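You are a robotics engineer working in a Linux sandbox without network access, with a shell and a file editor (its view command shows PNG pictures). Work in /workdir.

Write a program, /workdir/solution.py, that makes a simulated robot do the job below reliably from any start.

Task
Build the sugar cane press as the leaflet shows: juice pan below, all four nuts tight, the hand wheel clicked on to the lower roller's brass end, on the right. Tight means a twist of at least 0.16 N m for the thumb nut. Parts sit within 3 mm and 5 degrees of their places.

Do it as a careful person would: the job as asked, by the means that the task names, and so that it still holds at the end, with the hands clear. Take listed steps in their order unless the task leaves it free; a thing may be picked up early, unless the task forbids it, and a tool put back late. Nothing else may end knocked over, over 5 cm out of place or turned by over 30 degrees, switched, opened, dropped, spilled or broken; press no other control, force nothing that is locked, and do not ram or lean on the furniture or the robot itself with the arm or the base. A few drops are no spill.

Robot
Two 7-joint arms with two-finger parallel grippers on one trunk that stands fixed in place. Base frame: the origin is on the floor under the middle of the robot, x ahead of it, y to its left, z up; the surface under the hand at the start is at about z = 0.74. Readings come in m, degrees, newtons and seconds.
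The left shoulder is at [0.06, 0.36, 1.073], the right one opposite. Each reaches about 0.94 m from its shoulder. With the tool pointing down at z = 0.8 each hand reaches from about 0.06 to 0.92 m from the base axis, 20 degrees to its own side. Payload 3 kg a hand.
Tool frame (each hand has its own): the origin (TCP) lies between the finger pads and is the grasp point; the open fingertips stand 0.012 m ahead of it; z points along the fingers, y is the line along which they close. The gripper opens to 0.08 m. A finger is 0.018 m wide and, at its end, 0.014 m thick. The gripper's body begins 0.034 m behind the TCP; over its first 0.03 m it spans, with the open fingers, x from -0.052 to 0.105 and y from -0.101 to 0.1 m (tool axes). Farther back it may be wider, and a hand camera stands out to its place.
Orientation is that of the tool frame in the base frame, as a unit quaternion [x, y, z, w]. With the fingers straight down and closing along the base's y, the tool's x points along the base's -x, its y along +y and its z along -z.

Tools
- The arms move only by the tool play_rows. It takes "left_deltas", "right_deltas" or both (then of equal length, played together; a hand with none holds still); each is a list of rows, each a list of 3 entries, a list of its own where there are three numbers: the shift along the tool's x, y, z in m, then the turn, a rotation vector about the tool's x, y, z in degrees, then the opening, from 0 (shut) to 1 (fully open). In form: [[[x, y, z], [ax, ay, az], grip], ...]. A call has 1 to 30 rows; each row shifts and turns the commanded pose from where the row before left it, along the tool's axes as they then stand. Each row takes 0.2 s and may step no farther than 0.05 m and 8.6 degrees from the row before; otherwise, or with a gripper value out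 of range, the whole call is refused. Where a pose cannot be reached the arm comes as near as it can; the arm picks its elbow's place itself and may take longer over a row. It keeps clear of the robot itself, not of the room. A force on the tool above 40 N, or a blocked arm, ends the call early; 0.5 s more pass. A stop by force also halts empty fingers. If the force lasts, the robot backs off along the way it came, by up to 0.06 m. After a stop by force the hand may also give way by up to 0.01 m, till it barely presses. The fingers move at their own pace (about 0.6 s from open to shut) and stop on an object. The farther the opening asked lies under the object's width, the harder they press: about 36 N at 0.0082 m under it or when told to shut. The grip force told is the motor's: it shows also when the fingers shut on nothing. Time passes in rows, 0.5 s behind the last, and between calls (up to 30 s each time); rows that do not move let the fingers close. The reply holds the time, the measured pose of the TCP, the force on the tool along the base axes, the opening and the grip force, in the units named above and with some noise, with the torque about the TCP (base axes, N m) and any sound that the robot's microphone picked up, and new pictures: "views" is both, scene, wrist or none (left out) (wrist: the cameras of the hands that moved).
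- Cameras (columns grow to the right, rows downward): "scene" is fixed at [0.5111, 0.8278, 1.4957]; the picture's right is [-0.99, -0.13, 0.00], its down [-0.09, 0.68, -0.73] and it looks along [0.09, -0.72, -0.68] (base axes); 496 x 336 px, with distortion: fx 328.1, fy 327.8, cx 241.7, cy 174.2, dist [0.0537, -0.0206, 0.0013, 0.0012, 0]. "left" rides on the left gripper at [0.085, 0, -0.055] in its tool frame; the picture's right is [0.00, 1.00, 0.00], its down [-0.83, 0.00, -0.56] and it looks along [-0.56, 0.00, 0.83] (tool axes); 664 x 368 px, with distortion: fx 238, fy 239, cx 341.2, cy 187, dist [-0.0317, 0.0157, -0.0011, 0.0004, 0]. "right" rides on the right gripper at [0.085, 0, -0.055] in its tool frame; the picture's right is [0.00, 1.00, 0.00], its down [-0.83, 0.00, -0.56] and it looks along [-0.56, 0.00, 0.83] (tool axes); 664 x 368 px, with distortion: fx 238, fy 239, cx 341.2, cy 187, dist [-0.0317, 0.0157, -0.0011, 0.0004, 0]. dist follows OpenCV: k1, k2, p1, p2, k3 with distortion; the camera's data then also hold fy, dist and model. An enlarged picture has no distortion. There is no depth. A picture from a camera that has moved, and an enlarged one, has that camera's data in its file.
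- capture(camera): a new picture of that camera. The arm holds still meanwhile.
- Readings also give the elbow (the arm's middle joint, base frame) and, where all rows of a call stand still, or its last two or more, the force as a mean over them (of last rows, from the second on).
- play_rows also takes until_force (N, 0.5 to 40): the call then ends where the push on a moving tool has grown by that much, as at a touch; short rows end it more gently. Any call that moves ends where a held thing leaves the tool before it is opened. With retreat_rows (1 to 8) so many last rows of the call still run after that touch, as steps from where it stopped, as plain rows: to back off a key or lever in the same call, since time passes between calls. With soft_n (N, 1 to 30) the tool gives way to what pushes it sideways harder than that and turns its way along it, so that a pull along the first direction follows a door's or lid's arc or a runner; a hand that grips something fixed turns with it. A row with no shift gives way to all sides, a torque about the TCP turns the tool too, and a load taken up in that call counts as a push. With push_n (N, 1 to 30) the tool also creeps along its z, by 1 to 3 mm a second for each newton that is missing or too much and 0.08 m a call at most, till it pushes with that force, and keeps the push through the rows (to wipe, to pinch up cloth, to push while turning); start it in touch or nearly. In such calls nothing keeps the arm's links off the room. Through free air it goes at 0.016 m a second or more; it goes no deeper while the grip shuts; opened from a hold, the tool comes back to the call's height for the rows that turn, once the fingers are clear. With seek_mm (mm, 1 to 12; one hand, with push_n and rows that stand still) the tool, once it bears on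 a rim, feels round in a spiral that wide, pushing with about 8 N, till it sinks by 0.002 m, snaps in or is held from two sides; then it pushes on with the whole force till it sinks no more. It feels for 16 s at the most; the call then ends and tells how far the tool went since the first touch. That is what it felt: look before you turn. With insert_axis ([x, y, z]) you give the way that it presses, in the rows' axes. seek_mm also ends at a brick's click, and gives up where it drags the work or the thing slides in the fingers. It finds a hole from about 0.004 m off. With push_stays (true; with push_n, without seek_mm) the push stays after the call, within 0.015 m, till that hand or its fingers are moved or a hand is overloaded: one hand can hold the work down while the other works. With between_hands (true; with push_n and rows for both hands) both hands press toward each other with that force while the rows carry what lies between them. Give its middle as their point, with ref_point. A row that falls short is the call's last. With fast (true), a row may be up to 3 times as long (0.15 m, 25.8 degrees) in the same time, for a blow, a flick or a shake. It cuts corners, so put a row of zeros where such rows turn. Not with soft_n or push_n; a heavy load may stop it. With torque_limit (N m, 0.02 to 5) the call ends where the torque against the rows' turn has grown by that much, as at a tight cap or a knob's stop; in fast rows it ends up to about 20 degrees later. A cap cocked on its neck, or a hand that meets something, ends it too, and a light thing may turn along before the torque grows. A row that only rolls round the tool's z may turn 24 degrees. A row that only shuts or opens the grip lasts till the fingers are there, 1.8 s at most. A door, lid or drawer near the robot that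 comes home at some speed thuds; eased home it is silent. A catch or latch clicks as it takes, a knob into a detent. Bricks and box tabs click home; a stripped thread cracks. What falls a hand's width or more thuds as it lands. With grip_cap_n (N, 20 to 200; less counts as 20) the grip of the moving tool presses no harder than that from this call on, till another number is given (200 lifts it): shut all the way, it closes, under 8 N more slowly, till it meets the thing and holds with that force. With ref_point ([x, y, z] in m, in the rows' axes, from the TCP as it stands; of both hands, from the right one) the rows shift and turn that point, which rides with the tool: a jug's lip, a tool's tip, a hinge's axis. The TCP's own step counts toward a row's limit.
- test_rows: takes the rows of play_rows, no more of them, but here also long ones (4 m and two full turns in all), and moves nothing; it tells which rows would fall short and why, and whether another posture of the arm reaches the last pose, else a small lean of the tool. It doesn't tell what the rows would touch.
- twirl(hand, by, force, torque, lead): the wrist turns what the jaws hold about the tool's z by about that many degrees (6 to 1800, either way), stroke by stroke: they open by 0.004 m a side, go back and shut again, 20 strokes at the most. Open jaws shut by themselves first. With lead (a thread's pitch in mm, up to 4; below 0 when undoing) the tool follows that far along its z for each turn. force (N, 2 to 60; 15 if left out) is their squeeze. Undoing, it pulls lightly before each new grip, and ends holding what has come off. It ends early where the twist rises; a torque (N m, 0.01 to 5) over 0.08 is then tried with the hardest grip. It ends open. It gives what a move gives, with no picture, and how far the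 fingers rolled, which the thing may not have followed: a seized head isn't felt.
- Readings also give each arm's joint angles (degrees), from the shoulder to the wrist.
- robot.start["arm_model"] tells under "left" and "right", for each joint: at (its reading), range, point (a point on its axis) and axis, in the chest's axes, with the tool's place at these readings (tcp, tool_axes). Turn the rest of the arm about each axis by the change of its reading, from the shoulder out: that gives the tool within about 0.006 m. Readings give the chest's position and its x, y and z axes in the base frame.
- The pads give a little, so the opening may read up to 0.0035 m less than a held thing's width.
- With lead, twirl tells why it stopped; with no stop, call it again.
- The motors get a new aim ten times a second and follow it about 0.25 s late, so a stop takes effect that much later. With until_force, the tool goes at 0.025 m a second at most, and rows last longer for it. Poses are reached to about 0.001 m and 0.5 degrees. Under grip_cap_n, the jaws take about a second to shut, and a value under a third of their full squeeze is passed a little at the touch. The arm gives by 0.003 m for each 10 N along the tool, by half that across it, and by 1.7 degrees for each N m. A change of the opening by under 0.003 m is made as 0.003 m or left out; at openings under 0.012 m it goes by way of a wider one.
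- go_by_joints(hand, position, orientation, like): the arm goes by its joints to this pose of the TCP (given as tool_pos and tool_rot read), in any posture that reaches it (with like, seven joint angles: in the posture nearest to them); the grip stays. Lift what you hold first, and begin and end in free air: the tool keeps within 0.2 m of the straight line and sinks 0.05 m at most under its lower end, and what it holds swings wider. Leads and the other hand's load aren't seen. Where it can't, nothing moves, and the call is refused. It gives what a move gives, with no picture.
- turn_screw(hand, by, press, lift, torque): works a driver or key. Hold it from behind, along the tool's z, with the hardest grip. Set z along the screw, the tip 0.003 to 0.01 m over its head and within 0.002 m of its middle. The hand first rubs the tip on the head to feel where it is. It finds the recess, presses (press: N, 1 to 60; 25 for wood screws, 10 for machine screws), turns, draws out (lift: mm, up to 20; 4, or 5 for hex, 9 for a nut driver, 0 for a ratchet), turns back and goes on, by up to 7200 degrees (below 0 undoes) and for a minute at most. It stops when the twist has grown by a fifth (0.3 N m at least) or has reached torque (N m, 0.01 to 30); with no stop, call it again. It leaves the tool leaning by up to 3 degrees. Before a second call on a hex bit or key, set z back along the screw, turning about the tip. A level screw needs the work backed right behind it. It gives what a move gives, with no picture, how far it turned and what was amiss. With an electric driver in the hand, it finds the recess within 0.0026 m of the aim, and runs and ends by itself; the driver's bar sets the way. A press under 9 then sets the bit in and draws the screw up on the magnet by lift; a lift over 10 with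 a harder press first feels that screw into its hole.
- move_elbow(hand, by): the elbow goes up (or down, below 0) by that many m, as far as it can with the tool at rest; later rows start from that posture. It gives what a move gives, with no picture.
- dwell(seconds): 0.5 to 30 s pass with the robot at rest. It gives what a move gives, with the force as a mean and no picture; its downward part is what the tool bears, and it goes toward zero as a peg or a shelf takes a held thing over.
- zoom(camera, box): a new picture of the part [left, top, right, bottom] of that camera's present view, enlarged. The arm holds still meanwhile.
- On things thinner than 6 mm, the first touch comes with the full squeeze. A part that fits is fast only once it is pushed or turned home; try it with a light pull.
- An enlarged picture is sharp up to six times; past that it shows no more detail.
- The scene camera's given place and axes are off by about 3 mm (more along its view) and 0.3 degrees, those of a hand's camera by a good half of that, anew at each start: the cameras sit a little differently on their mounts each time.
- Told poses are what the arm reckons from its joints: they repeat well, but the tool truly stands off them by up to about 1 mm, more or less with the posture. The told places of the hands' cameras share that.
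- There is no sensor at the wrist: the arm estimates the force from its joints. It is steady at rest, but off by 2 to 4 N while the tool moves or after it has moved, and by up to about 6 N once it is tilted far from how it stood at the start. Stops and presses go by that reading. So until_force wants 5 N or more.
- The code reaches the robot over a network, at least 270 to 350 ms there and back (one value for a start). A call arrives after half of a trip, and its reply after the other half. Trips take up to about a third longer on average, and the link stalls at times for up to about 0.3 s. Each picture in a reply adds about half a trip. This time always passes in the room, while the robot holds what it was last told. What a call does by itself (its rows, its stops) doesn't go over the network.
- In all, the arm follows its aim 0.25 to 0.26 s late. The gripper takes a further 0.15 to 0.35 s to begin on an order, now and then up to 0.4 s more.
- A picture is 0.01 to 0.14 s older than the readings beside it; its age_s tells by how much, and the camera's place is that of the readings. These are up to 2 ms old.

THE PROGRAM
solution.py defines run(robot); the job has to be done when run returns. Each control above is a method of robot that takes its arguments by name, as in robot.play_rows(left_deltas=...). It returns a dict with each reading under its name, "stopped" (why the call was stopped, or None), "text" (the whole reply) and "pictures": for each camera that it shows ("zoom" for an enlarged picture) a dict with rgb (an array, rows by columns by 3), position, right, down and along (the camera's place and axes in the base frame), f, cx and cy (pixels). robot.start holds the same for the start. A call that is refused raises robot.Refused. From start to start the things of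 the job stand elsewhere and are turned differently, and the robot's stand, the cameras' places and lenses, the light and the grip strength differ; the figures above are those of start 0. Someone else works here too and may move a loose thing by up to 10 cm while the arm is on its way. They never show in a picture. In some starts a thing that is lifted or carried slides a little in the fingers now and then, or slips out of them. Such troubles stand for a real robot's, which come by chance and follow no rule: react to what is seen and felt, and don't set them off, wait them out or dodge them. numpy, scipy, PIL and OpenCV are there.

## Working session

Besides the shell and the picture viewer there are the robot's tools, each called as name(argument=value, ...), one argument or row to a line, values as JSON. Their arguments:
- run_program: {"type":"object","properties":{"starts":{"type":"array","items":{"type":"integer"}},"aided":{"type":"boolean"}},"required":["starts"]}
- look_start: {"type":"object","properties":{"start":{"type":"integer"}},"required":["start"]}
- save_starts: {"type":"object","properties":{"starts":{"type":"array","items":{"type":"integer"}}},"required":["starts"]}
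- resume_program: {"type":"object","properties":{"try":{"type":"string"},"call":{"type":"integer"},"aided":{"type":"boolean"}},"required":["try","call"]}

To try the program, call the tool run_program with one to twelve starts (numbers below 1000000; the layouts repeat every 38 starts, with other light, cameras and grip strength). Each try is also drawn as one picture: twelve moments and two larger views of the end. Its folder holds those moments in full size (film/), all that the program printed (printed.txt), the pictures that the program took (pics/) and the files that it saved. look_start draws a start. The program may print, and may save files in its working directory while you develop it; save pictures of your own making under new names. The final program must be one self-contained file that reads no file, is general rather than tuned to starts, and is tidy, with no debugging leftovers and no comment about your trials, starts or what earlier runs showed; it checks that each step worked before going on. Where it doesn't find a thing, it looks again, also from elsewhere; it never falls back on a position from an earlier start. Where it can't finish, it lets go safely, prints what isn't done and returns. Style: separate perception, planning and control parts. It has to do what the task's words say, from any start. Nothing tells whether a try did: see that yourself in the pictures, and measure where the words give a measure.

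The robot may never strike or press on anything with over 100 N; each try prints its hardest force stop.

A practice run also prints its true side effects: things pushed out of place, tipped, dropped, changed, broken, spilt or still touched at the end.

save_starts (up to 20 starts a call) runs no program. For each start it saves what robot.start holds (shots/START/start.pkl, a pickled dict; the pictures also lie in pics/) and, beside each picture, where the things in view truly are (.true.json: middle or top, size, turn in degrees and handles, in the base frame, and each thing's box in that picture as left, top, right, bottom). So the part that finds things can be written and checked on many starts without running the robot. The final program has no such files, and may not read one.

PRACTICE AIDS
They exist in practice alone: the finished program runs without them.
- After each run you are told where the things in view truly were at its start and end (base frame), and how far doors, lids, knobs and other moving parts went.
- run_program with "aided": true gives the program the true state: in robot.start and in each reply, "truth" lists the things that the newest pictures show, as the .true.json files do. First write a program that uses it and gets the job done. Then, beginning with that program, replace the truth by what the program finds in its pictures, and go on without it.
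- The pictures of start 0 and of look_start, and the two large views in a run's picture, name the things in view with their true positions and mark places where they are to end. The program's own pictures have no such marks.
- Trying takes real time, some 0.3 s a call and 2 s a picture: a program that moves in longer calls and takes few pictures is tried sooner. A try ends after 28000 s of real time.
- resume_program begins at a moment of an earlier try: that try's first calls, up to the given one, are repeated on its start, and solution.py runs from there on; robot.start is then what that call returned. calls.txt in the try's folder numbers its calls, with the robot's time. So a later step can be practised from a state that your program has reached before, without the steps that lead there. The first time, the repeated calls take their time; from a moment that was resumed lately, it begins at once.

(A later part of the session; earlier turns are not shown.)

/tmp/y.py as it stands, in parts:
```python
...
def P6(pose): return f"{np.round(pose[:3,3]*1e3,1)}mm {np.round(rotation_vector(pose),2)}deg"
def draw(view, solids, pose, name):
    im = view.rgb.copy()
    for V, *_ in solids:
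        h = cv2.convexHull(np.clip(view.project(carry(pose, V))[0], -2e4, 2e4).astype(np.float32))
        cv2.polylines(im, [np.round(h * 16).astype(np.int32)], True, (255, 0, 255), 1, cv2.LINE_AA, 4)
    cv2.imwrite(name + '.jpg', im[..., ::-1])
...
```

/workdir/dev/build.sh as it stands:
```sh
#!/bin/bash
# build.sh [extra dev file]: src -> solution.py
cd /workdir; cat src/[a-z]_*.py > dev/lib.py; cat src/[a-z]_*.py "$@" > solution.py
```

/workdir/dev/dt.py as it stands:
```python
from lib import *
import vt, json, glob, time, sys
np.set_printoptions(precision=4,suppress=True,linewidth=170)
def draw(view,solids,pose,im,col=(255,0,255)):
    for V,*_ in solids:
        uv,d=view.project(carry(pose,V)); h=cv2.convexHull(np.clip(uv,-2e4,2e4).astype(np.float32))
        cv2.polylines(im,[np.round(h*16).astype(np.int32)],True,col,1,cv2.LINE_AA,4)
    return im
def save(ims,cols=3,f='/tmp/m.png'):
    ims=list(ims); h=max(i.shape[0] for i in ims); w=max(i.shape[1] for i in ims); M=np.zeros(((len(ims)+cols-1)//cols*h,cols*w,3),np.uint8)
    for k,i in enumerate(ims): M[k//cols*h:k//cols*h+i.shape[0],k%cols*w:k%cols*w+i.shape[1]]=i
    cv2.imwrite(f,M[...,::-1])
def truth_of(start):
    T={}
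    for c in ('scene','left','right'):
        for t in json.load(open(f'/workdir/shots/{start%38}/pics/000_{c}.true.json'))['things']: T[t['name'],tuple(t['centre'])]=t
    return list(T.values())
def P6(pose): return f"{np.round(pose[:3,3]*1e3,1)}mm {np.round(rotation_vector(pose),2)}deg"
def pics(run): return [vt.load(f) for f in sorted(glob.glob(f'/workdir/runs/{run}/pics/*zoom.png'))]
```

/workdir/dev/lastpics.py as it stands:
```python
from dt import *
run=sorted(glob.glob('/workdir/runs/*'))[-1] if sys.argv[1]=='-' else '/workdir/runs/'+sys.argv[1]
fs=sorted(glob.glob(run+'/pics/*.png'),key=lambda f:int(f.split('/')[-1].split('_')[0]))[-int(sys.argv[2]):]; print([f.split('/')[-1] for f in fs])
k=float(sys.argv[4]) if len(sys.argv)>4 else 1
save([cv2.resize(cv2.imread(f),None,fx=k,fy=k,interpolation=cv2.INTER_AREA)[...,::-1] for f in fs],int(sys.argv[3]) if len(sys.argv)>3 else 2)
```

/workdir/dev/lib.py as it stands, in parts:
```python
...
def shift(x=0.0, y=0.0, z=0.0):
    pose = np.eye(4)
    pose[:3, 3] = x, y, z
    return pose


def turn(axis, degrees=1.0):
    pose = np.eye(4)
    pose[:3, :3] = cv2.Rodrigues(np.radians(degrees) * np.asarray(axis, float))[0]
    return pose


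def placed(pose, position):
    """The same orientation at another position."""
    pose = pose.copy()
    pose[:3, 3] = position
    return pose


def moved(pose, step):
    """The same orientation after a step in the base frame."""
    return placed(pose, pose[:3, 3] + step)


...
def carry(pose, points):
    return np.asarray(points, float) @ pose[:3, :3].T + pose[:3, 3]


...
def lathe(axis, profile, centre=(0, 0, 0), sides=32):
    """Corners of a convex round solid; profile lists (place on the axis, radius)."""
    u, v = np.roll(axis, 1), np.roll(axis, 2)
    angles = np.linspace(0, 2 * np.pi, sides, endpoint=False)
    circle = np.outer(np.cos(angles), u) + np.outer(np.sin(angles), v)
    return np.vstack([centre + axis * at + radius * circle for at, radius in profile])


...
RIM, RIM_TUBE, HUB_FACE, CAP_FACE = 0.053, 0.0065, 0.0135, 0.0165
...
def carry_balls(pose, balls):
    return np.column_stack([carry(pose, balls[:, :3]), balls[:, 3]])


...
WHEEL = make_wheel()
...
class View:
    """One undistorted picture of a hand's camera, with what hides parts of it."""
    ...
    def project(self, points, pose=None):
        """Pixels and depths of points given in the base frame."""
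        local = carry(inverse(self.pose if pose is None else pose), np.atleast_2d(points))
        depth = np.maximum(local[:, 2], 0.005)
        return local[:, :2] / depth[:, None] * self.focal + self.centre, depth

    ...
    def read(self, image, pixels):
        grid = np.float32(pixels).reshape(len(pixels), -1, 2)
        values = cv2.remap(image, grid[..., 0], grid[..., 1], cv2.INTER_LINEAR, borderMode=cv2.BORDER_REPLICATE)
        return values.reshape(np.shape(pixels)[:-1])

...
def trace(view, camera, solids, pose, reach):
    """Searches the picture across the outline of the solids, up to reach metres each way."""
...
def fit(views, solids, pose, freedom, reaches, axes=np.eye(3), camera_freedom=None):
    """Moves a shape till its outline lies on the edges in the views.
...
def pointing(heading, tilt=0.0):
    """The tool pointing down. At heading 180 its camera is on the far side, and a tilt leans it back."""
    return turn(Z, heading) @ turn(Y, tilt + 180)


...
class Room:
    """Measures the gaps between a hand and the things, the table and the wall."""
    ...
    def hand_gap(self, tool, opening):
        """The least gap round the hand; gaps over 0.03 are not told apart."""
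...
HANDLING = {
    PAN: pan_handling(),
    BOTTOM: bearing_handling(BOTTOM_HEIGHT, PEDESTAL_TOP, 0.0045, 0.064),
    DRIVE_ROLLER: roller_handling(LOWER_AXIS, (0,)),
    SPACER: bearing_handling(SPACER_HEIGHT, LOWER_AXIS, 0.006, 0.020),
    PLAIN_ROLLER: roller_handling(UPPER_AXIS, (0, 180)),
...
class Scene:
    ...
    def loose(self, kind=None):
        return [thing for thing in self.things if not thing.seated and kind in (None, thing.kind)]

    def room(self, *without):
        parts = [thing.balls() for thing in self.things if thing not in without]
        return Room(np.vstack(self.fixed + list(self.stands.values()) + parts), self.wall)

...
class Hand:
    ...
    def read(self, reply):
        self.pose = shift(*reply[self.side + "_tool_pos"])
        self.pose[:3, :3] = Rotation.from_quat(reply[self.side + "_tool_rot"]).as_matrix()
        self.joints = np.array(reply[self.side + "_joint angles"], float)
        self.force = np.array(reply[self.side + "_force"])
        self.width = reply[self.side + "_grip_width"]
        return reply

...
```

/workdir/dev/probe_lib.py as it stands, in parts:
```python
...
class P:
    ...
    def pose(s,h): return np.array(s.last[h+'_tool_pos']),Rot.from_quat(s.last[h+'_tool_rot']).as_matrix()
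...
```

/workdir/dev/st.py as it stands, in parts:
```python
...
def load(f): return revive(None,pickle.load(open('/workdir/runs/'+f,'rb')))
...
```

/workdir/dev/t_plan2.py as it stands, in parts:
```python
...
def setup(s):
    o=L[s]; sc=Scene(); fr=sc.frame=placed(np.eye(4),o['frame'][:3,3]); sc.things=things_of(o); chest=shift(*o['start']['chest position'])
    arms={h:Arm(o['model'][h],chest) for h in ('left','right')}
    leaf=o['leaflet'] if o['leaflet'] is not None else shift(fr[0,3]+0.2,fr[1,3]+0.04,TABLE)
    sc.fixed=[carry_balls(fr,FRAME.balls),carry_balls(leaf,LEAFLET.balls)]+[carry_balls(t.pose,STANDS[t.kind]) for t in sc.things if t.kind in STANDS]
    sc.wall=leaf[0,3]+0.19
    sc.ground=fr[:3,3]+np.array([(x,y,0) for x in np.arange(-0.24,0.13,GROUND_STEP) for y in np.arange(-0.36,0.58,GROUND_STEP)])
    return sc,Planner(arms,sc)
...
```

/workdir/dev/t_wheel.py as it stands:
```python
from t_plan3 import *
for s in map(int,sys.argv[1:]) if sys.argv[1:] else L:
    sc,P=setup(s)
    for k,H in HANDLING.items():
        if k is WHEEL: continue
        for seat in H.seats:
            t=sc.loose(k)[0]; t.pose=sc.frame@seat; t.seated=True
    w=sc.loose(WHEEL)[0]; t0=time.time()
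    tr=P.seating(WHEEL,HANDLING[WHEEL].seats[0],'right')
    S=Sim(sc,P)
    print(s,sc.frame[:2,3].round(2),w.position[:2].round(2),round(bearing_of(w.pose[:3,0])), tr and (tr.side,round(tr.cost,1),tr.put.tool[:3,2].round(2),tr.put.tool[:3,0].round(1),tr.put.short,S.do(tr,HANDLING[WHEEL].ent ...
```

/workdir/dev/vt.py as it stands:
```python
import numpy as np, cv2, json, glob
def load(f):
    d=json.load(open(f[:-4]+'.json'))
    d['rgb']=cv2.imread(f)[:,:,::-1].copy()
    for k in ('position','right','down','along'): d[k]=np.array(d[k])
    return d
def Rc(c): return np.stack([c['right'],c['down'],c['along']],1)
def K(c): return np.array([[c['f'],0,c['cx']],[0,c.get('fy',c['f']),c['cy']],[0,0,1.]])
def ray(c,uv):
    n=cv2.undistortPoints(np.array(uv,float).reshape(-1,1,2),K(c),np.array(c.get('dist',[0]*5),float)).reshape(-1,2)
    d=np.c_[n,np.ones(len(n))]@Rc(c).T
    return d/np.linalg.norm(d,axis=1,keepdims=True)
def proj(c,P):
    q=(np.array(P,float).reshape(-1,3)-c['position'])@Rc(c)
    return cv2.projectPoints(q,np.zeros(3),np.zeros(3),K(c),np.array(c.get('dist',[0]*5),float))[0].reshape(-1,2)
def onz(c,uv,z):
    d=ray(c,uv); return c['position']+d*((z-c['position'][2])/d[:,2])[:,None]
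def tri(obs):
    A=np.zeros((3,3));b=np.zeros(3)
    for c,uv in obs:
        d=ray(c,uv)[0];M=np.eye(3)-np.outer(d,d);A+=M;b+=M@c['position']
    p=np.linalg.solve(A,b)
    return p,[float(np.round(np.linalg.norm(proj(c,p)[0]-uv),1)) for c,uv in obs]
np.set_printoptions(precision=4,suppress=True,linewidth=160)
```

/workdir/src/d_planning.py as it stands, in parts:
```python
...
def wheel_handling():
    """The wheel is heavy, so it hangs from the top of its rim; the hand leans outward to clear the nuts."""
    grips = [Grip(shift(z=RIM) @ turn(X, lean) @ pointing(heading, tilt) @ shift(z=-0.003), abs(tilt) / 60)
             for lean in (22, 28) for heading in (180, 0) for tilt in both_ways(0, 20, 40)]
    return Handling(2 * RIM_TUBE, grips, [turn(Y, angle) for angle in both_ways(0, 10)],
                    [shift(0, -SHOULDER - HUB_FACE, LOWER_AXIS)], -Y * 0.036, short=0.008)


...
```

View /tmp/m.png

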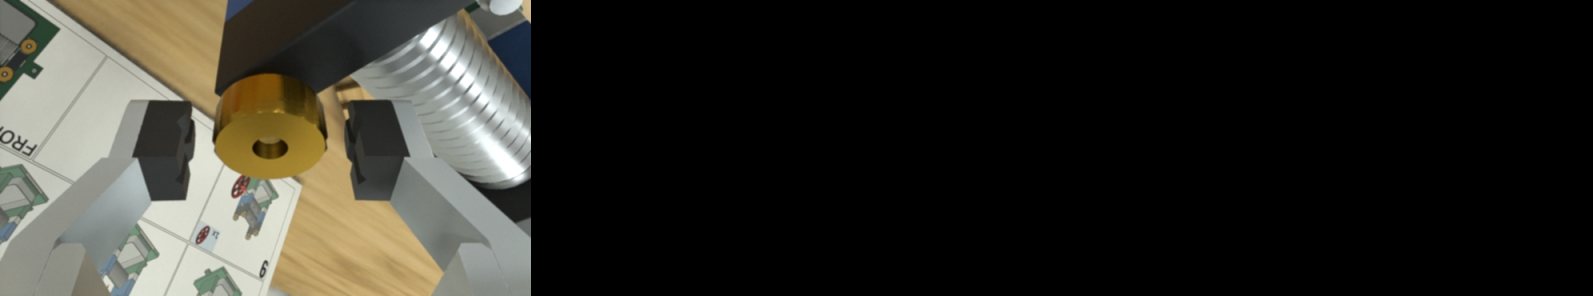

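```bash
cd /workdir/dev; cat st.py; cat > /tmp/g.py <<'E'
import sys; sys.path.insert(0,'/workdir/dev')
from t_plan3 import *
sc,P=setup(0)
for k,H in HANDLING.items():
    if k is WHEEL: continue
    for seat in H.seats:
        t=sc.loose(k)[0]; t.pose=sc.frame@seat; t.seated=True
w=sc.loose(WHEEL)[0]; room=sc.room(w); part=sc.frame@HANDLING[WHEEL].seats[0]
for back in (0.003,0.006):
  for lean in (15,20,25,30,35):
    g=shift(z=RIM)@turn(X,lean)@pointing(180,0)@shift(z=-back)
    print(back,lean,[round(room.hand_gap(moved(part@g,-Y*s),0.019)*1e3,1) for s in (0,0.004,0.006,0.008,0.01,0.012)])
E
python /tmp/g.py
```

```text
from dt import *
import lib, pickle
src=open('/workdir/dev/hooks.py').read()
exec(src[src.index('class Spy'):src.index('def say')])
def load(f): return revive(None,pickle.load(open('/workdir/runs/'+f,'rb')))
def follow_why(arm, room, joints, poses, opening, margin, load=None):
    for i,pose in enumerate(poses):
        g=room.hand_gap(pose, opening)
        if g < margin: return f'hand {i}/{len(poses)} {g:.4f}'
        if load and room.load_gap(pose, load) < margin: return f'load {i}/{len(poses)}'
    for i,pose in enumerate(poses):
        p = arm.reach(pose, joints)
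        if p is None: return f'reach {i}/{len(poses)} {joints.round()}'
        if np.abs(p.joints - joints).max() > 20: return f'jump {i}/{len(poses)} {joints.round()} {p.joints.round()}'
        if room.wrist_gap(p) < margin: return f'wrist {i}/{len(poses)}'
        joints = p.joints
    return 'ok'
0.003 15 [np.float64(-8.0), np.float64(-5.9), np.float64(-4.0), np.float64(-2.0), np.float64(0.0), np.float64(1.8)]
0.003 20 [np.float64(-6.1), np.float64(-4.7), np.float64(-3.3), np.float64(-1.5), np.float64(0.3), np.float64(2.2)]
0.003 25 [np.float64(-4.3), np.float64(-2.7), np.float64(-1.6), np.float64(-0.2), np.float64(1.4), np.float64(3.1)]
0.003 30 [np.float64(-2.7), np.float64(-0.7), np.float64(0.3), np.float64(1.5), np.float64(2.9), np.float64(4.5)]
0.003 35 [np.float64(-1.1), np.float64(1.2), np.float64(2.4), np.float64(3.5), np.float64(4.8), np.float64(6.2)]
0.006 15 [np.float64(-5.0), np.float64(-3.6), np.float64(-2.1), np.float64(-0.4), np.float64(1.4), np.float64(3.3)]
0.006 20 [np.float64(-3.1), np.float64(-1.7), np.float64(-0.6), np.float64(0.9), np.float64(2.5), np.float64(4.2)]
0.006 25 [np.float64(-1.3), np.float64(0.3), np.float64(1.3), np.float64(2.6), np.float64(4.0), np.float64(5.6)]
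0.006 30 [np.float64(0.3), np.float64(2.3), np.float64(3.3), np.float64(4.5), np.float64(5.8), np.float64(7.3)]
0.006 35 [np.float64(1.4), np.float64(4.2), np.float64(5.4), np.float64(6.5), np.float64(7.8), np.float64(9.2)]
```

```bash
cd /workdir; sed -i 's/for lean in (22, 28)/for lean in (30,)/; s/shift(z=-0.003), abs(tilt)/shift(z=-0.005), abs(tilt)/' src/d_planning.py
python - <<'E'
s=open('/tmp/y.py').read(); open('/tmp/y_keep.py','w').write(s)
E
dev/build.sh /tmp/y.py; cd dev; python t_wheel.py 0 10
```

```text
0 [0.71 0.04] [ 0.8  -0.15] 15 ('right', np.float64(2.6), array([ 0.15,  0.5 , -0.85]), array([-1. ,  0. , -0.2]), np.float64(0.008), '') 0
10 [0.81 0.14] [ 0.8  -0.07] 33 ('right', np.float64(3.3), array([ 0.15,  0.5 , -0.85]), array([-1. ,  0. , -0.2]), np.float64(0.008), '') 4
```

resume_program(
  try="017_start0",
  call=200,
  aided=true,
)

```text
start 0: the program crashed; ended at 553 s after 29 calls; force stops 0; side effects: cp wheel is still touched; picture: runs/022_start0/film.png
truly, at the start (base frame, m): juice pan middle [0.738, -0.286, 0.755], turned 87.0 degrees; bottom bearing middle [0.53, 0.339, 0.751], turned 8.0 degrees; bottom bearing middle [0.607, 0.463, 0.751], turned 43.0 degrees; spacer bearing middle [0.548, 0.247, 0.765], turned 96.0 degrees; spacer bearing middle [0.611, 0.352, 0.765], turned 100.0 degrees; clamp bearing middle [0.539, 0.15, 0.756], turned 153.0 degrees; clamp bearing middle [0.558, -0.095, 0.756], turned 110.0 degrees; drive roller middle [0.734, 0.241, 0.77], turned 157.0 degrees; plain roller middle [0.812, 0.221, 0.77], turned 157.0 degrees; thumb nut middle [0.514, -0.03, 0.748], turned 162.0 degrees; thumb nut middle [0.663, -0.112, 0.748], turned -61.0 degrees; thumb nut middle [0.559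, -0.201, 0.748], turned 154.0 degrees; thumb nut middle [0.664, -0.178, 0.748], turned -177.0 degrees; hand wheel middle [0.799, -0.146, 0.805], turned 105.0 degrees; roller rest middle [0.774, 0.238, 0.748], turned -113.0 degrees; wheel holder middle [0.798, -0.142, 0.757], turned -75.0 degrees
truly, at the end (base frame, m): juice pan middle [0.707, 0.04, 0.767], turned 90.0 degrees; bottom bearing middle [0.708, 0.103, 0.821], turned 90.0 degrees; bottom bearing middle [0.707, -0.022, 0.821], turned 89.0 degrees; spacer bearing middle [0.708, 0.103, 0.857], turned 90.0 degrees; spacer bearing middle [0.707, -0.022, 0.857], turned 90.0 degrees; clamp bearing middle [0.708, 0.103, 0.898], turned 90.0 degrees; clamp bearing middle [0.707, -0.022, 0.898], turned 90.0 degrees; drive roller middle [0.707, 0.031, 0.831], turned 180.0 degrees; plain roller middle [0.708, 0.041, 0.882], turned 180.0 degrees; thumb nut middle [0.514, -0.03, 0.748], turned 162.0 degrees; thumb nut middle [0.663, -0.112, 0.748], turned -61.0 degrees; thumb nut middle [0.559, -0.201, 0.748], turned 154.0 degrees; thumb nut middle [0.737, -0.022, 0.923], turned 25.0 degrees; hand wheel middle [0.713, -0.075, 0.843], turned 79.0 degrees; wheel holder middle [0.779, -0.107, 0.757], turned -68.0 degrees; leaflet middle [1.02, 0.039, 0.873], turned -93.0 degrees
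201 right [ 791.3 -150.   861.5]mm [-25.89 165.97  46.53]deg [697.6 -57.5 886.6]mm [ -3.86 164.36  44.  ]deg 0.008 [ 800.3 -145.   805. ]mm [ 0.    0.   15.05]deg
205 view (-90, -120)
209 view (90, 60)
213 view (180,)
217 view (0,)
220 seen [ 796.7 -145.5  805. ]mm [ 0.    0.   17.04]deg
220 [([0.799, -0.146, 0.805], 105.0, 92)] [([0.708, 0.027, 0.832], 180.0, 90)] believed 
222 False
222 down pos [ 0.5  0.2 -0.5] F [ 0.1 -1.  -1.7] M [0.1, 0.0, 0.0] w 0.036 J7 -25.0 {'stopped': None, 'clock': 546.2, "right joints allow a turn about the tool's z of": [150.0, -210.0]}
223 shut pos [ 0.6 -0.2 -0.6] F [ 0.5 -1.6 -2. ] M [0.14, -0.08, -0.05] w 0.0157 J7 -24.9 {'stopped': None, 'clock': 547.6, "right joints allow a turn about the tool's z of": [150.0, -210.0]}
224 [([0.799, -0.144, 0.805], 99.0, 93)] [([0.708, 0.027, 0.832], 180.0, 90)] believed [ 800.3 -142.1  799.8]mm [ 1.81 -8.24 18.02]deg
224 [([0.799, -0.144, 0.805], 99.0, 93)] [([0.708, 0.027, 0.832], 180.0, 90)] believed [ 798.8 -145.7  805. ]mm [ 1.49 -9.93 16.99]deg
225 taken pos [ 790.1 -150.5  936.4] F [ 3.  -0.7 -4.2] M [-0.05, 0.36, 0.09] w 0.0135 J7 -21.7 {'stopped': None, 'clock': 549.8, "right joints allow a turn about the tool's z of": [150.0, -210.0]}
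228 [([0.712, -0.076, 0.842], 82.0, 113)] [([0.707, 0.031, 0.831], 179.0, 90)] believed [707.2 -94.2 834.3]mm [  0.77 -16.51  -4.04]deg
228 [([0.712, -0.076, 0.842], 82.0, 113)] [([0.707, 0.031, 0.831], 179.0, 90)] believed [709.2 -94.9 837.1]mm [  0.36 -10.58  -0.58]deg
Traceback (most recent call last):
  File "solution.py", line 1726, in run
    hand.move(moved(tool,-Y*0.026)); state(hand,'before',tool[:3,3])
    ~~~~~~~~~^^^^^^^^^^^^^^^^^^^^^^
  File "solution.py", line 1332, in move
    self.run_through([pose for leg in legs for pose in leg][:-1])
    ~~~~~~~~~~~~~~~~^^^^^^^^^^^^^^^^^^^^^^^^^^^^^^^^^^^^^^^^^^^^^
  File "solution.py", line 1327, in run_through
    raise Trouble(f"the {self.side} hand did not get through: {stopped}")
<run_path>.Trouble: the right hand did not get through: it fell short
```

```bash
cd /workdir; python dev/lastpics.py - 9 3 0.8; grep -i wheel runs/022_start0/log.txt | cut -c1-200
```

```text
['244_zoom.png', '249_zoom.png', '253_zoom.png', '257_zoom.png', '262_zoom.png', '265_zoom.png', '269_zoom.png', '273_zoom.png']
# 224 held hand wheel [-1.6 -0.2  6.3]mm [-0.66  1.88 -0.03]deg {'brass': 0.57, 'red': 0.4} 0.0157
# 228 held hand wheel [ 2.6 -0.6  2.4]mm [-0.11 -6.87  0.04]deg {'brass': 0.15, 'red': 0.08} 0.0136
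```

View /tmp/m.png

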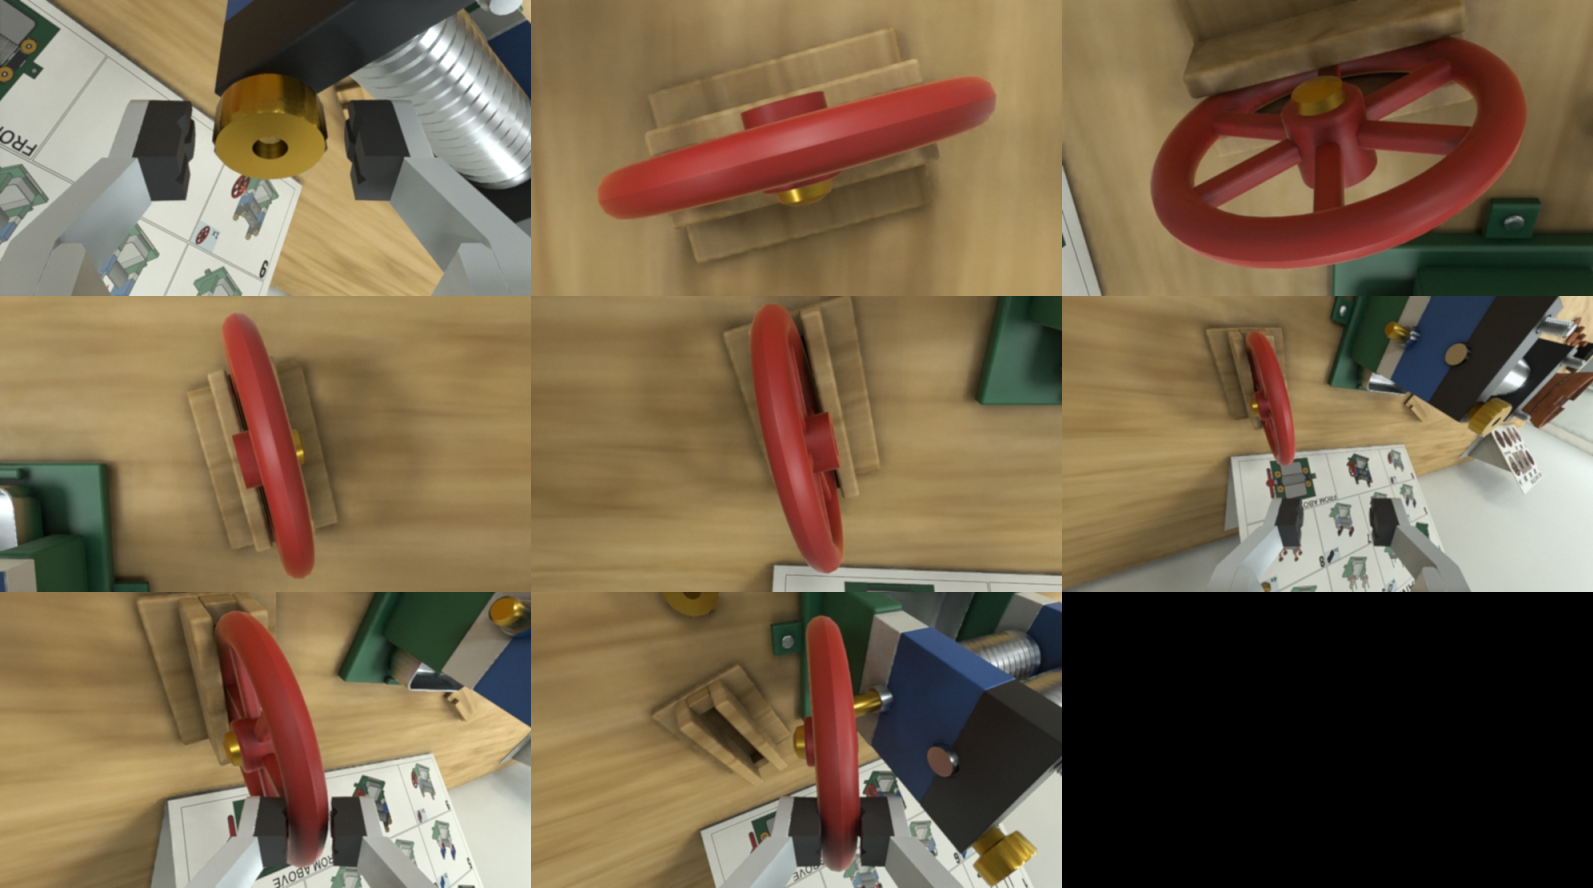

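```bash
cd /workdir/dev; cat > /tmp/g.py <<'E'
import sys; sys.path.insert(0,'/workdir/dev')
from t_plan3 import *
sc,P=setup(0)
for k,H in HANDLING.items():
    if k is WHEEL: continue
    for seat in H.seats:
        t=sc.loose(k)[0]; t.pose=sc.frame@seat; t.seated=True
w=sc.loose(WHEEL)[0]; room=sc.room(w); part=sc.frame@HANDLING[WHEEL].seats[0]
wroom=Room(carry_balls(part,WHEEL.balls),2)
for back in (0.004,):
 for al in (0,15,22,30,38):
  for tilt in (45,55,65,75,85):
    g=turn(Y,-al)@shift(z=RIM)@turn(Y,al)@pointing(180,tilt)@shift(z=-back)
    print(back,al,tilt,[float(round(room.hand_gap(moved(part@g,-Y*s),0.018)*1e3,1)) for s in (0,0.004,0.006,0.008,0.01,0.012,0.014)], round(wroom.hand_gap(part@g,0.04)*1e3,1))
E
python /tmp/g.py; ls /workdir/runs/00[1-6]*/pics | head -60 | tr '\n' ' '
```

```text
0.004 0 45 [-8.0, -4.0, -4.0, -4.0, -4.0, -4.0, -4.0] 13.5
0.004 0 55 [-8.0, -4.0, -4.0, -4.0, -4.0, -4.0, -4.0] 12.6
0.004 0 65 [-8.0, -4.0, -4.0, -4.0, -4.0, -4.0, -4.0] 6.7
0.004 0 75 [-8.0, -4.0, -2.4, -2.4, -2.4, -2.4, -2.4] 0.4
0.004 0 85 [-8.0, -4.0, -2.0, 0.0, 0.0, 0.0, 0.0] -6.5
0.004 15 45 [-5.5, -4.0, -4.0, -4.0, -4.0, -4.0, -4.0] 13.5
0.004 15 55 [-4.1, -2.5, -0.8, -0.7, -0.7, -0.7, -0.7] 13.5
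0.004 15 65 [-4.0, -2.5, -0.5, 0.0, 0.0, 0.0, 0.0] 13.5
0.004 15 75 [-3.1, -2.2, -0.4, 0.0, 0.0, 0.0, 1.5] 9.7
0.004 15 85 [-2.2, -1.0, 0.0, 0.0, 0.0, 0.0, 1.5] 3.8
0.004 22 45 [-4.0, -2.5, -1.8, -1.8, -1.8, -1.8, -1.8] 13.5
0.004 22 55 [-2.8, -2.1, -0.3, 0.0, 0.0, 0.0, 0.0] 13.5
0.004 22 65 [-0.5, 0.0, 0.0, 0.0, 0.0, 0.0, 1.5] 13.5
0.004 22 75 [-0.3, 0.0, 0.0, 0.0, 0.0, 0.0, 1.5] 13.5
0.004 22 85 [0.0, 0.0, 0.0, 0.0, 0.0, 0.0, 1.5] 8.0
0.004 30 45 [-1.0, -0.7, 0.0, 0.0, 0.0, 0.0, 0.0] 13.5
0.004 30 55 [0.0, 0.0, 0.0, 0.0, 0.0, 0.0, 1.5] 13.5
0.004 30 65 [0.0, 0.0, 0.0, 0.0, 0.0, 0.0, 1.5] 13.5
0.004 30 75 [0.0, 0.0, 0.0, 1.5, 1.9, 1.9, 2.4] 13.5
0.004 30 85 [0.0, 0.0, 0.0, 1.5, 3.5, 4.4, 4.7] 12.6
0.004 38 45 [0.0, 0.0, 0.0, 0.0, 0.0, 0.0, 1.5] 13.5
0.004 38 55 [0.0, 0.0, 0.0, 1.0, 1.0, 1.0, 1.8] 13.5
0.004 38 65 [0.0, 0.1, 0.1, 1.5, 3.5, 5.1, 5.3] 13.5
0.004 38 75 [0.0, 1.6, 1.6, 2.2, 3.9, 5.7, 7.7] 13.5
0.004 38 85 [0.0, 3.7, 3.7, 4.0, 5.1, 6.6, 8.4] 13.5
/workdir/runs/002_start1/pics: 000_left.json 000_left.png 000_right.json 000_right.png 000_scene.json 000_scene.png  /workdir/runs/004_start8/pics: 000_left.json 000_left.png 000_right.json 000_right.png 000_scene.json 000_scene.png 001_zoom.json 001_zoom.png 002_zoom.json 002_zoom.png 003_zoom.json 003_zoom.png 004_zoom.json 004_zoom.png 005_zoom.json 005_zoom.png 006_zoom.json 006_zoom.png 007_zoom.json 007_zoom.png 008_zoom.json 008_zoom.png 009_zoom.json 009_zoom.png  /workdir/runs/005_start8/pics: 000_left.json 000_left.png 000_right.json 000_right.png 000_scene.json 000_scene.png 002_left.json 002_left.png 003_zoom.json 003_zoom.png 004_zoom.json 004_zoom.png 006_zoom.json 006_zoom.png 008_zoom.json 008_zoom.png 011_zoom.json 011_zoom.png 013_zoom.json 013_zoom.png 015_zoom.json 015_zoom.png 018_zoom.json 018_zoom.png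  
```

```bash
cd /workdir/dev; cat dt.py; cat cal_parts.py; cat ../runs/022_start0/pics/249_zoom.json | head -c 900
```

```text
from lib import *
import vt, json, glob, time, sys
np.set_printoptions(precision=4,suppress=True,linewidth=170)
def draw(view,solids,pose,im,col=(255,0,255)):
    for V,*_ in solids:
        uv,d=view.project(carry(pose,V)); h=cv2.convexHull(np.clip(uv,-2e4,2e4).astype(np.float32))
        cv2.polylines(im,[np.round(h*16).astype(np.int32)],True,col,1,cv2.LINE_AA,4)
    return im
def save(ims,cols=3,f='/tmp/m.png'):
    ims=list(ims); h=max(i.shape[0] for i in ims); w=max(i.shape[1] for i in ims); M=np.zeros(((len(ims)+cols-1)//cols*h,cols*w,3),np.uint8)
    for k,i in enumerate(ims): M[k//cols*h:k//cols*h+i.shape[0],k%cols*w:k%cols*w+i.shape[1]]=i
    cv2.imwrite(f,M[...,::-1])
def truth_of(start):
    T={}
    for c in ('scene','left','right'):
        for t in json.load(open(f'/workdir/shots/{start%38}/pics/000_{c}.true.json'))['things']: T[t['name'],tuple(t['centre'])]=t
    return list(T.values())
def P6(pose): return f"{np.round(pose[:3,3]*1e3,1)}mm {np.round(rotation_vector(pose),2)}deg"
def pics(run): return [vt.load(f) for f in sorted(glob.glob(f'/workdir/runs/{run}/pics/*zoom.png'))]
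from eng0 import *
R='006_start8'
wl=wood_tone(vt.load('/workdir/runs/006_start8/pics/000_left.png')['rgb']); wr=wood_tone(vt.load('/workdir/runs/006_start8/pics/000_right.png')['rgb'])
ims=[]
def go(name,build,d0,G,**k):
    d,P,C=calib(G,build,d0,[.003]*len(d0),**k); print(name,(d*1e3).round(2),[(p[:3,3].round(4),rotation_vector(p).round(1)) for p in P],[cvec(c) for c in C])
    for i,g in enumerate(G):
        for v in g[0]: ims.append(draw(v,build(d),P[i],C[g[2]]))
CL=six([.00079,-.00035,-.0004,-.09,.22,-.02])
def vs(n,left=True):
    V=views(R,n,wl if left else wr)
    if left:
        for v in V: v.pose=v.pose@CL
    return V
def bear(h,sh):
    def b(d):
        L,W,hx,hr=d
        return [(box((s*.009,s*L),(-W,W),(0,h)),sh) for s in(-1,1)]+[(box((-.009,.009),(-W,W),(.008,h-.008)),sh)]+[(lathe(Z,[(h,hr)],(s*hx,0,0)),'dark') for s in (-1,1)]
    return b
k=dict(psig=(1,1,1e-4,1e-5,1e-5,30),csig=(.0004,)*3+(.03,)*3,reaches=(.004,.002,.001,.0006))
go('white',bear(.022,'grey'),[.042,.01,.03,.005],[(vs([5,7]),shift(.543,.552,.74)@turn(Z,-87),0)],**k)
go('blue',bear(.05,'blue'),[.042,.01,.03,.005],[(vs([10,12]),shift(.454,.504,.74)@turn(Z,31),0)],**k)
def roll(d):
    bl,br,sr,e1,e2,e3,tr=d
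    return [(lathe(Y,[(-bl,br),(bl,br)]),'grey'),(lathe(Y,[(-e2,sr),(e1,sr)]),'grey'),(lathe(Y,[(-e2,tr),(-e3+.002,tr),(-e3,tr-.0015)]),'brass')]
go('drive',roll,[.05,.022,.008,.076,.082,.102,.006],[(vs([15,17,19]),shift(.594,.393,.77)@turn(Z,8)@shift(0,.013,0),0)],**{**k,'psig':(1,1,.002,1e-5,1e-5,30)})
k['csig']=(.0015,)*3+(.1,)*3
def nut(d):
    r,h,z0,hr,cr=d
    return [(lathe(Z,[(z0,r),(h-.001,r),(h,r-.001)]),'brass'),(lathe(Z,[(0,cr),(z0,cr)]),'brass'),(lathe(Z,[(h,hr)]),'dark')]
go('nut',nut,[.014,.017,.005,.0043,.009],[(vs([40,42],False),shift(.53,-.128,.74),0)],**k)
def wheel(d):
    Rr,r,hr,h0,h1,cr,c1=d; S=[]
    ring=lambda a:carry(turn(Y,a),lathe(X,[(0,r)],(0,0,Rr),16))
    for a in range(0,360,10): S.append((np.vstack([ring(a),ring(a+10)]),'red'))
    for a in range(0,360,60): S.append((carry(turn(Y,a),lathe(Z,[(.01,.004),(Rr,.004)],sides=8)),'red'))
    return S+[(lathe(Y,[(-h0,hr),(h1,hr)]),'red'),(lathe(Y,[(-h0,cr),(-c1,cr)]),'brass')]
go('wheel',wheel,[.0525,.007,.014,.011,.015,.008,.016],[(vs([28,30,33],False),shift(.584,-.001,.805)@turn(Z,-30),0)],**{**k,'psig':(1,1,.001,2,2,30)})
def pan(d):
    L,W,r,h=d
    return [(np.vstack([lathe(Z,[(h,r)],(s*(L-r),t*(W-r),0),16) for s in(-1,1) for t in (-1,1)]),'grey')]
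go('pan',pan,[.075,.049,.01,.03],[(vs([35,37],False),shift(.546,-.265,.74)@turn(Z,115),0)],**k)
save([ims[i] for i in (1,2,4,6,7,8,10,11,13)])
{"position": [0.8003, -0.1504, 1.0046], "right": [1.0, 0.0037, 0.0018], "down": [0.0034, -0.9839, 0.1786], "along": [0.0025, -0.1786, -0.9839], "f": 798.6, "cx": 330.9, "cy": 360.0, "age_s": 0.072}
```

```bash
cd /workdir/dev; cat > t_calwheel.py <<'E'
from st import *
job=load('017_start0/state_200_tight.pkl'); R=job.hands['right']
P=[vt.load(f'/workdir/runs/022_start0/pics/{n}_zoom.png') for n in (249,253,257,262,265)]
V=[View(p,R.correction,R.wood,0.08 if i<4 else 0.036) for i,p in enumerate(P)]
def wheel(d):
    Rr,r,hr,h0,h1,cr,c1,sr=d; S=[]
    ring=lambda a:carry(turn(Y,a),lathe(X,[(0,r)],(0,0,Rr),16))
    for a in range(0,360,10): S.append((np.vstack([ring(a),ring(a+10)]),'red'))
    for a in range(0,360,60): S.append((carry(turn(Y,a),lathe(Z,[(.01,sr),(Rr,sr)],sides=8)),'red'))
    return S+[(lathe(Y,[(-h0,hr),(h1,hr)]),'red'),(lathe(Y,[(-h0,cr),(-c1,cr)]),'brass')]
d0=np.array([.053,.0065,.0125,.012,.0135,.008,.0165,.004]); pose=shift(.7988,-.1457,.805)@turn(Z,15)@turn(X,2)
def un(v): return d0+v[:8]*1e-3, placed(pose@turn(v[11:14]),pose[:3,3]+v[8:11]*1e-3)
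v=np.zeros(14)
for reach in (.004,.002,.001,.001):
    d,p=un(v); S=wheel(d); allv=np.vstack([c for c,_ in S]); F=[]
    for view in V[:4]:
        e=trace(view,view.pose,S,p,reach); ok=np.isfinite(e.miss)
        J=[]
        # numerical dependence of outline points on dims through nearest vertex
        idx=cKDTree(allv).query(e.points)[1]; F.append((view,e,ok,idx))
    def res(w):
        d2,p2=un(w); a2=np.vstack([c for c,_ in wheel(d2)]); out=[]
        for view,e,ok,idx in F:
            px=view.project(carry(p2,e.points+a2[idx]-allv[idx]))[0]
            out.append((((px-e.pixels)*e.normals).sum(1))[ok])
        return np.concatenate(out+[w*0.1])
    v=least_squares(res,v,loss='cauchy',f_scale=1.0).x
    print((un(v)[0]*1e3).round(2),P6(un(v)[1]))
d,p=un(v)
save([draw(a,wheel(d),p,b['rgb'].copy()) for a,b in zip(V,P)][:4],2)
for view in V:
    r=fit([view],wheel(d),placed(turn(Z,15),(.8003,-.145,.805)),(0.02,0.02,0,3,10,15),(0.008,0.004,0.0015),axes=p[:3,:3]); print(P6(r.pose),r.agreement)
E
python t_calwheel.py
```

```text
[52.73  6.39 12.15 10.59 13.94  7.69 15.68  4.  ] [ 798.8 -144.5  804.4]mm [ 1.59  0.25 14.91]deg
[52.76  6.41 12.24 10.64 13.96  7.98 15.58  4.  ] [ 798.8 -144.5  804.4]mm [ 1.61  0.19 14.89]deg
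[52.75  6.4  12.23 10.62 13.96  7.98 15.57  3.99] [ 798.9 -144.5  804.4]mm [ 1.62  0.14 14.9 ]deg
[52.75  6.4  12.25 10.62 13.95  7.98 15.56  3.99] [ 798.9 -144.5  804.4]mm [ 1.62  0.15 14.9 ]deg
[ 799.9 -145.5  805. ]mm [-0.98  0.66 14.72]deg {'brass': 0.6333333333333333, 'red': 0.48703703703703705}
[ 798.7 -144.9  805. ]mm [ 1.82  0.31 14.89]deg {'brass': 0.9666666666666667, 'red': 0.7247706422018348}
[ 799.7 -144.7  805. ]mm [ 1.2  -0.2  14.68]deg {'brass': 0.4, 'red': 0.7116736990154712}
[ 798.5 -144.2  805. ]mm [ 1.64  0.92 15.1 ]deg {'brass': 0.0, 'red': 0.6410256410256411}
[ 799.3 -143.4  805. ]mm [ 3.86  0.55 14.89]deg {'brass': 0.10256410256410256, 'red': 0.6435845213849287}
```

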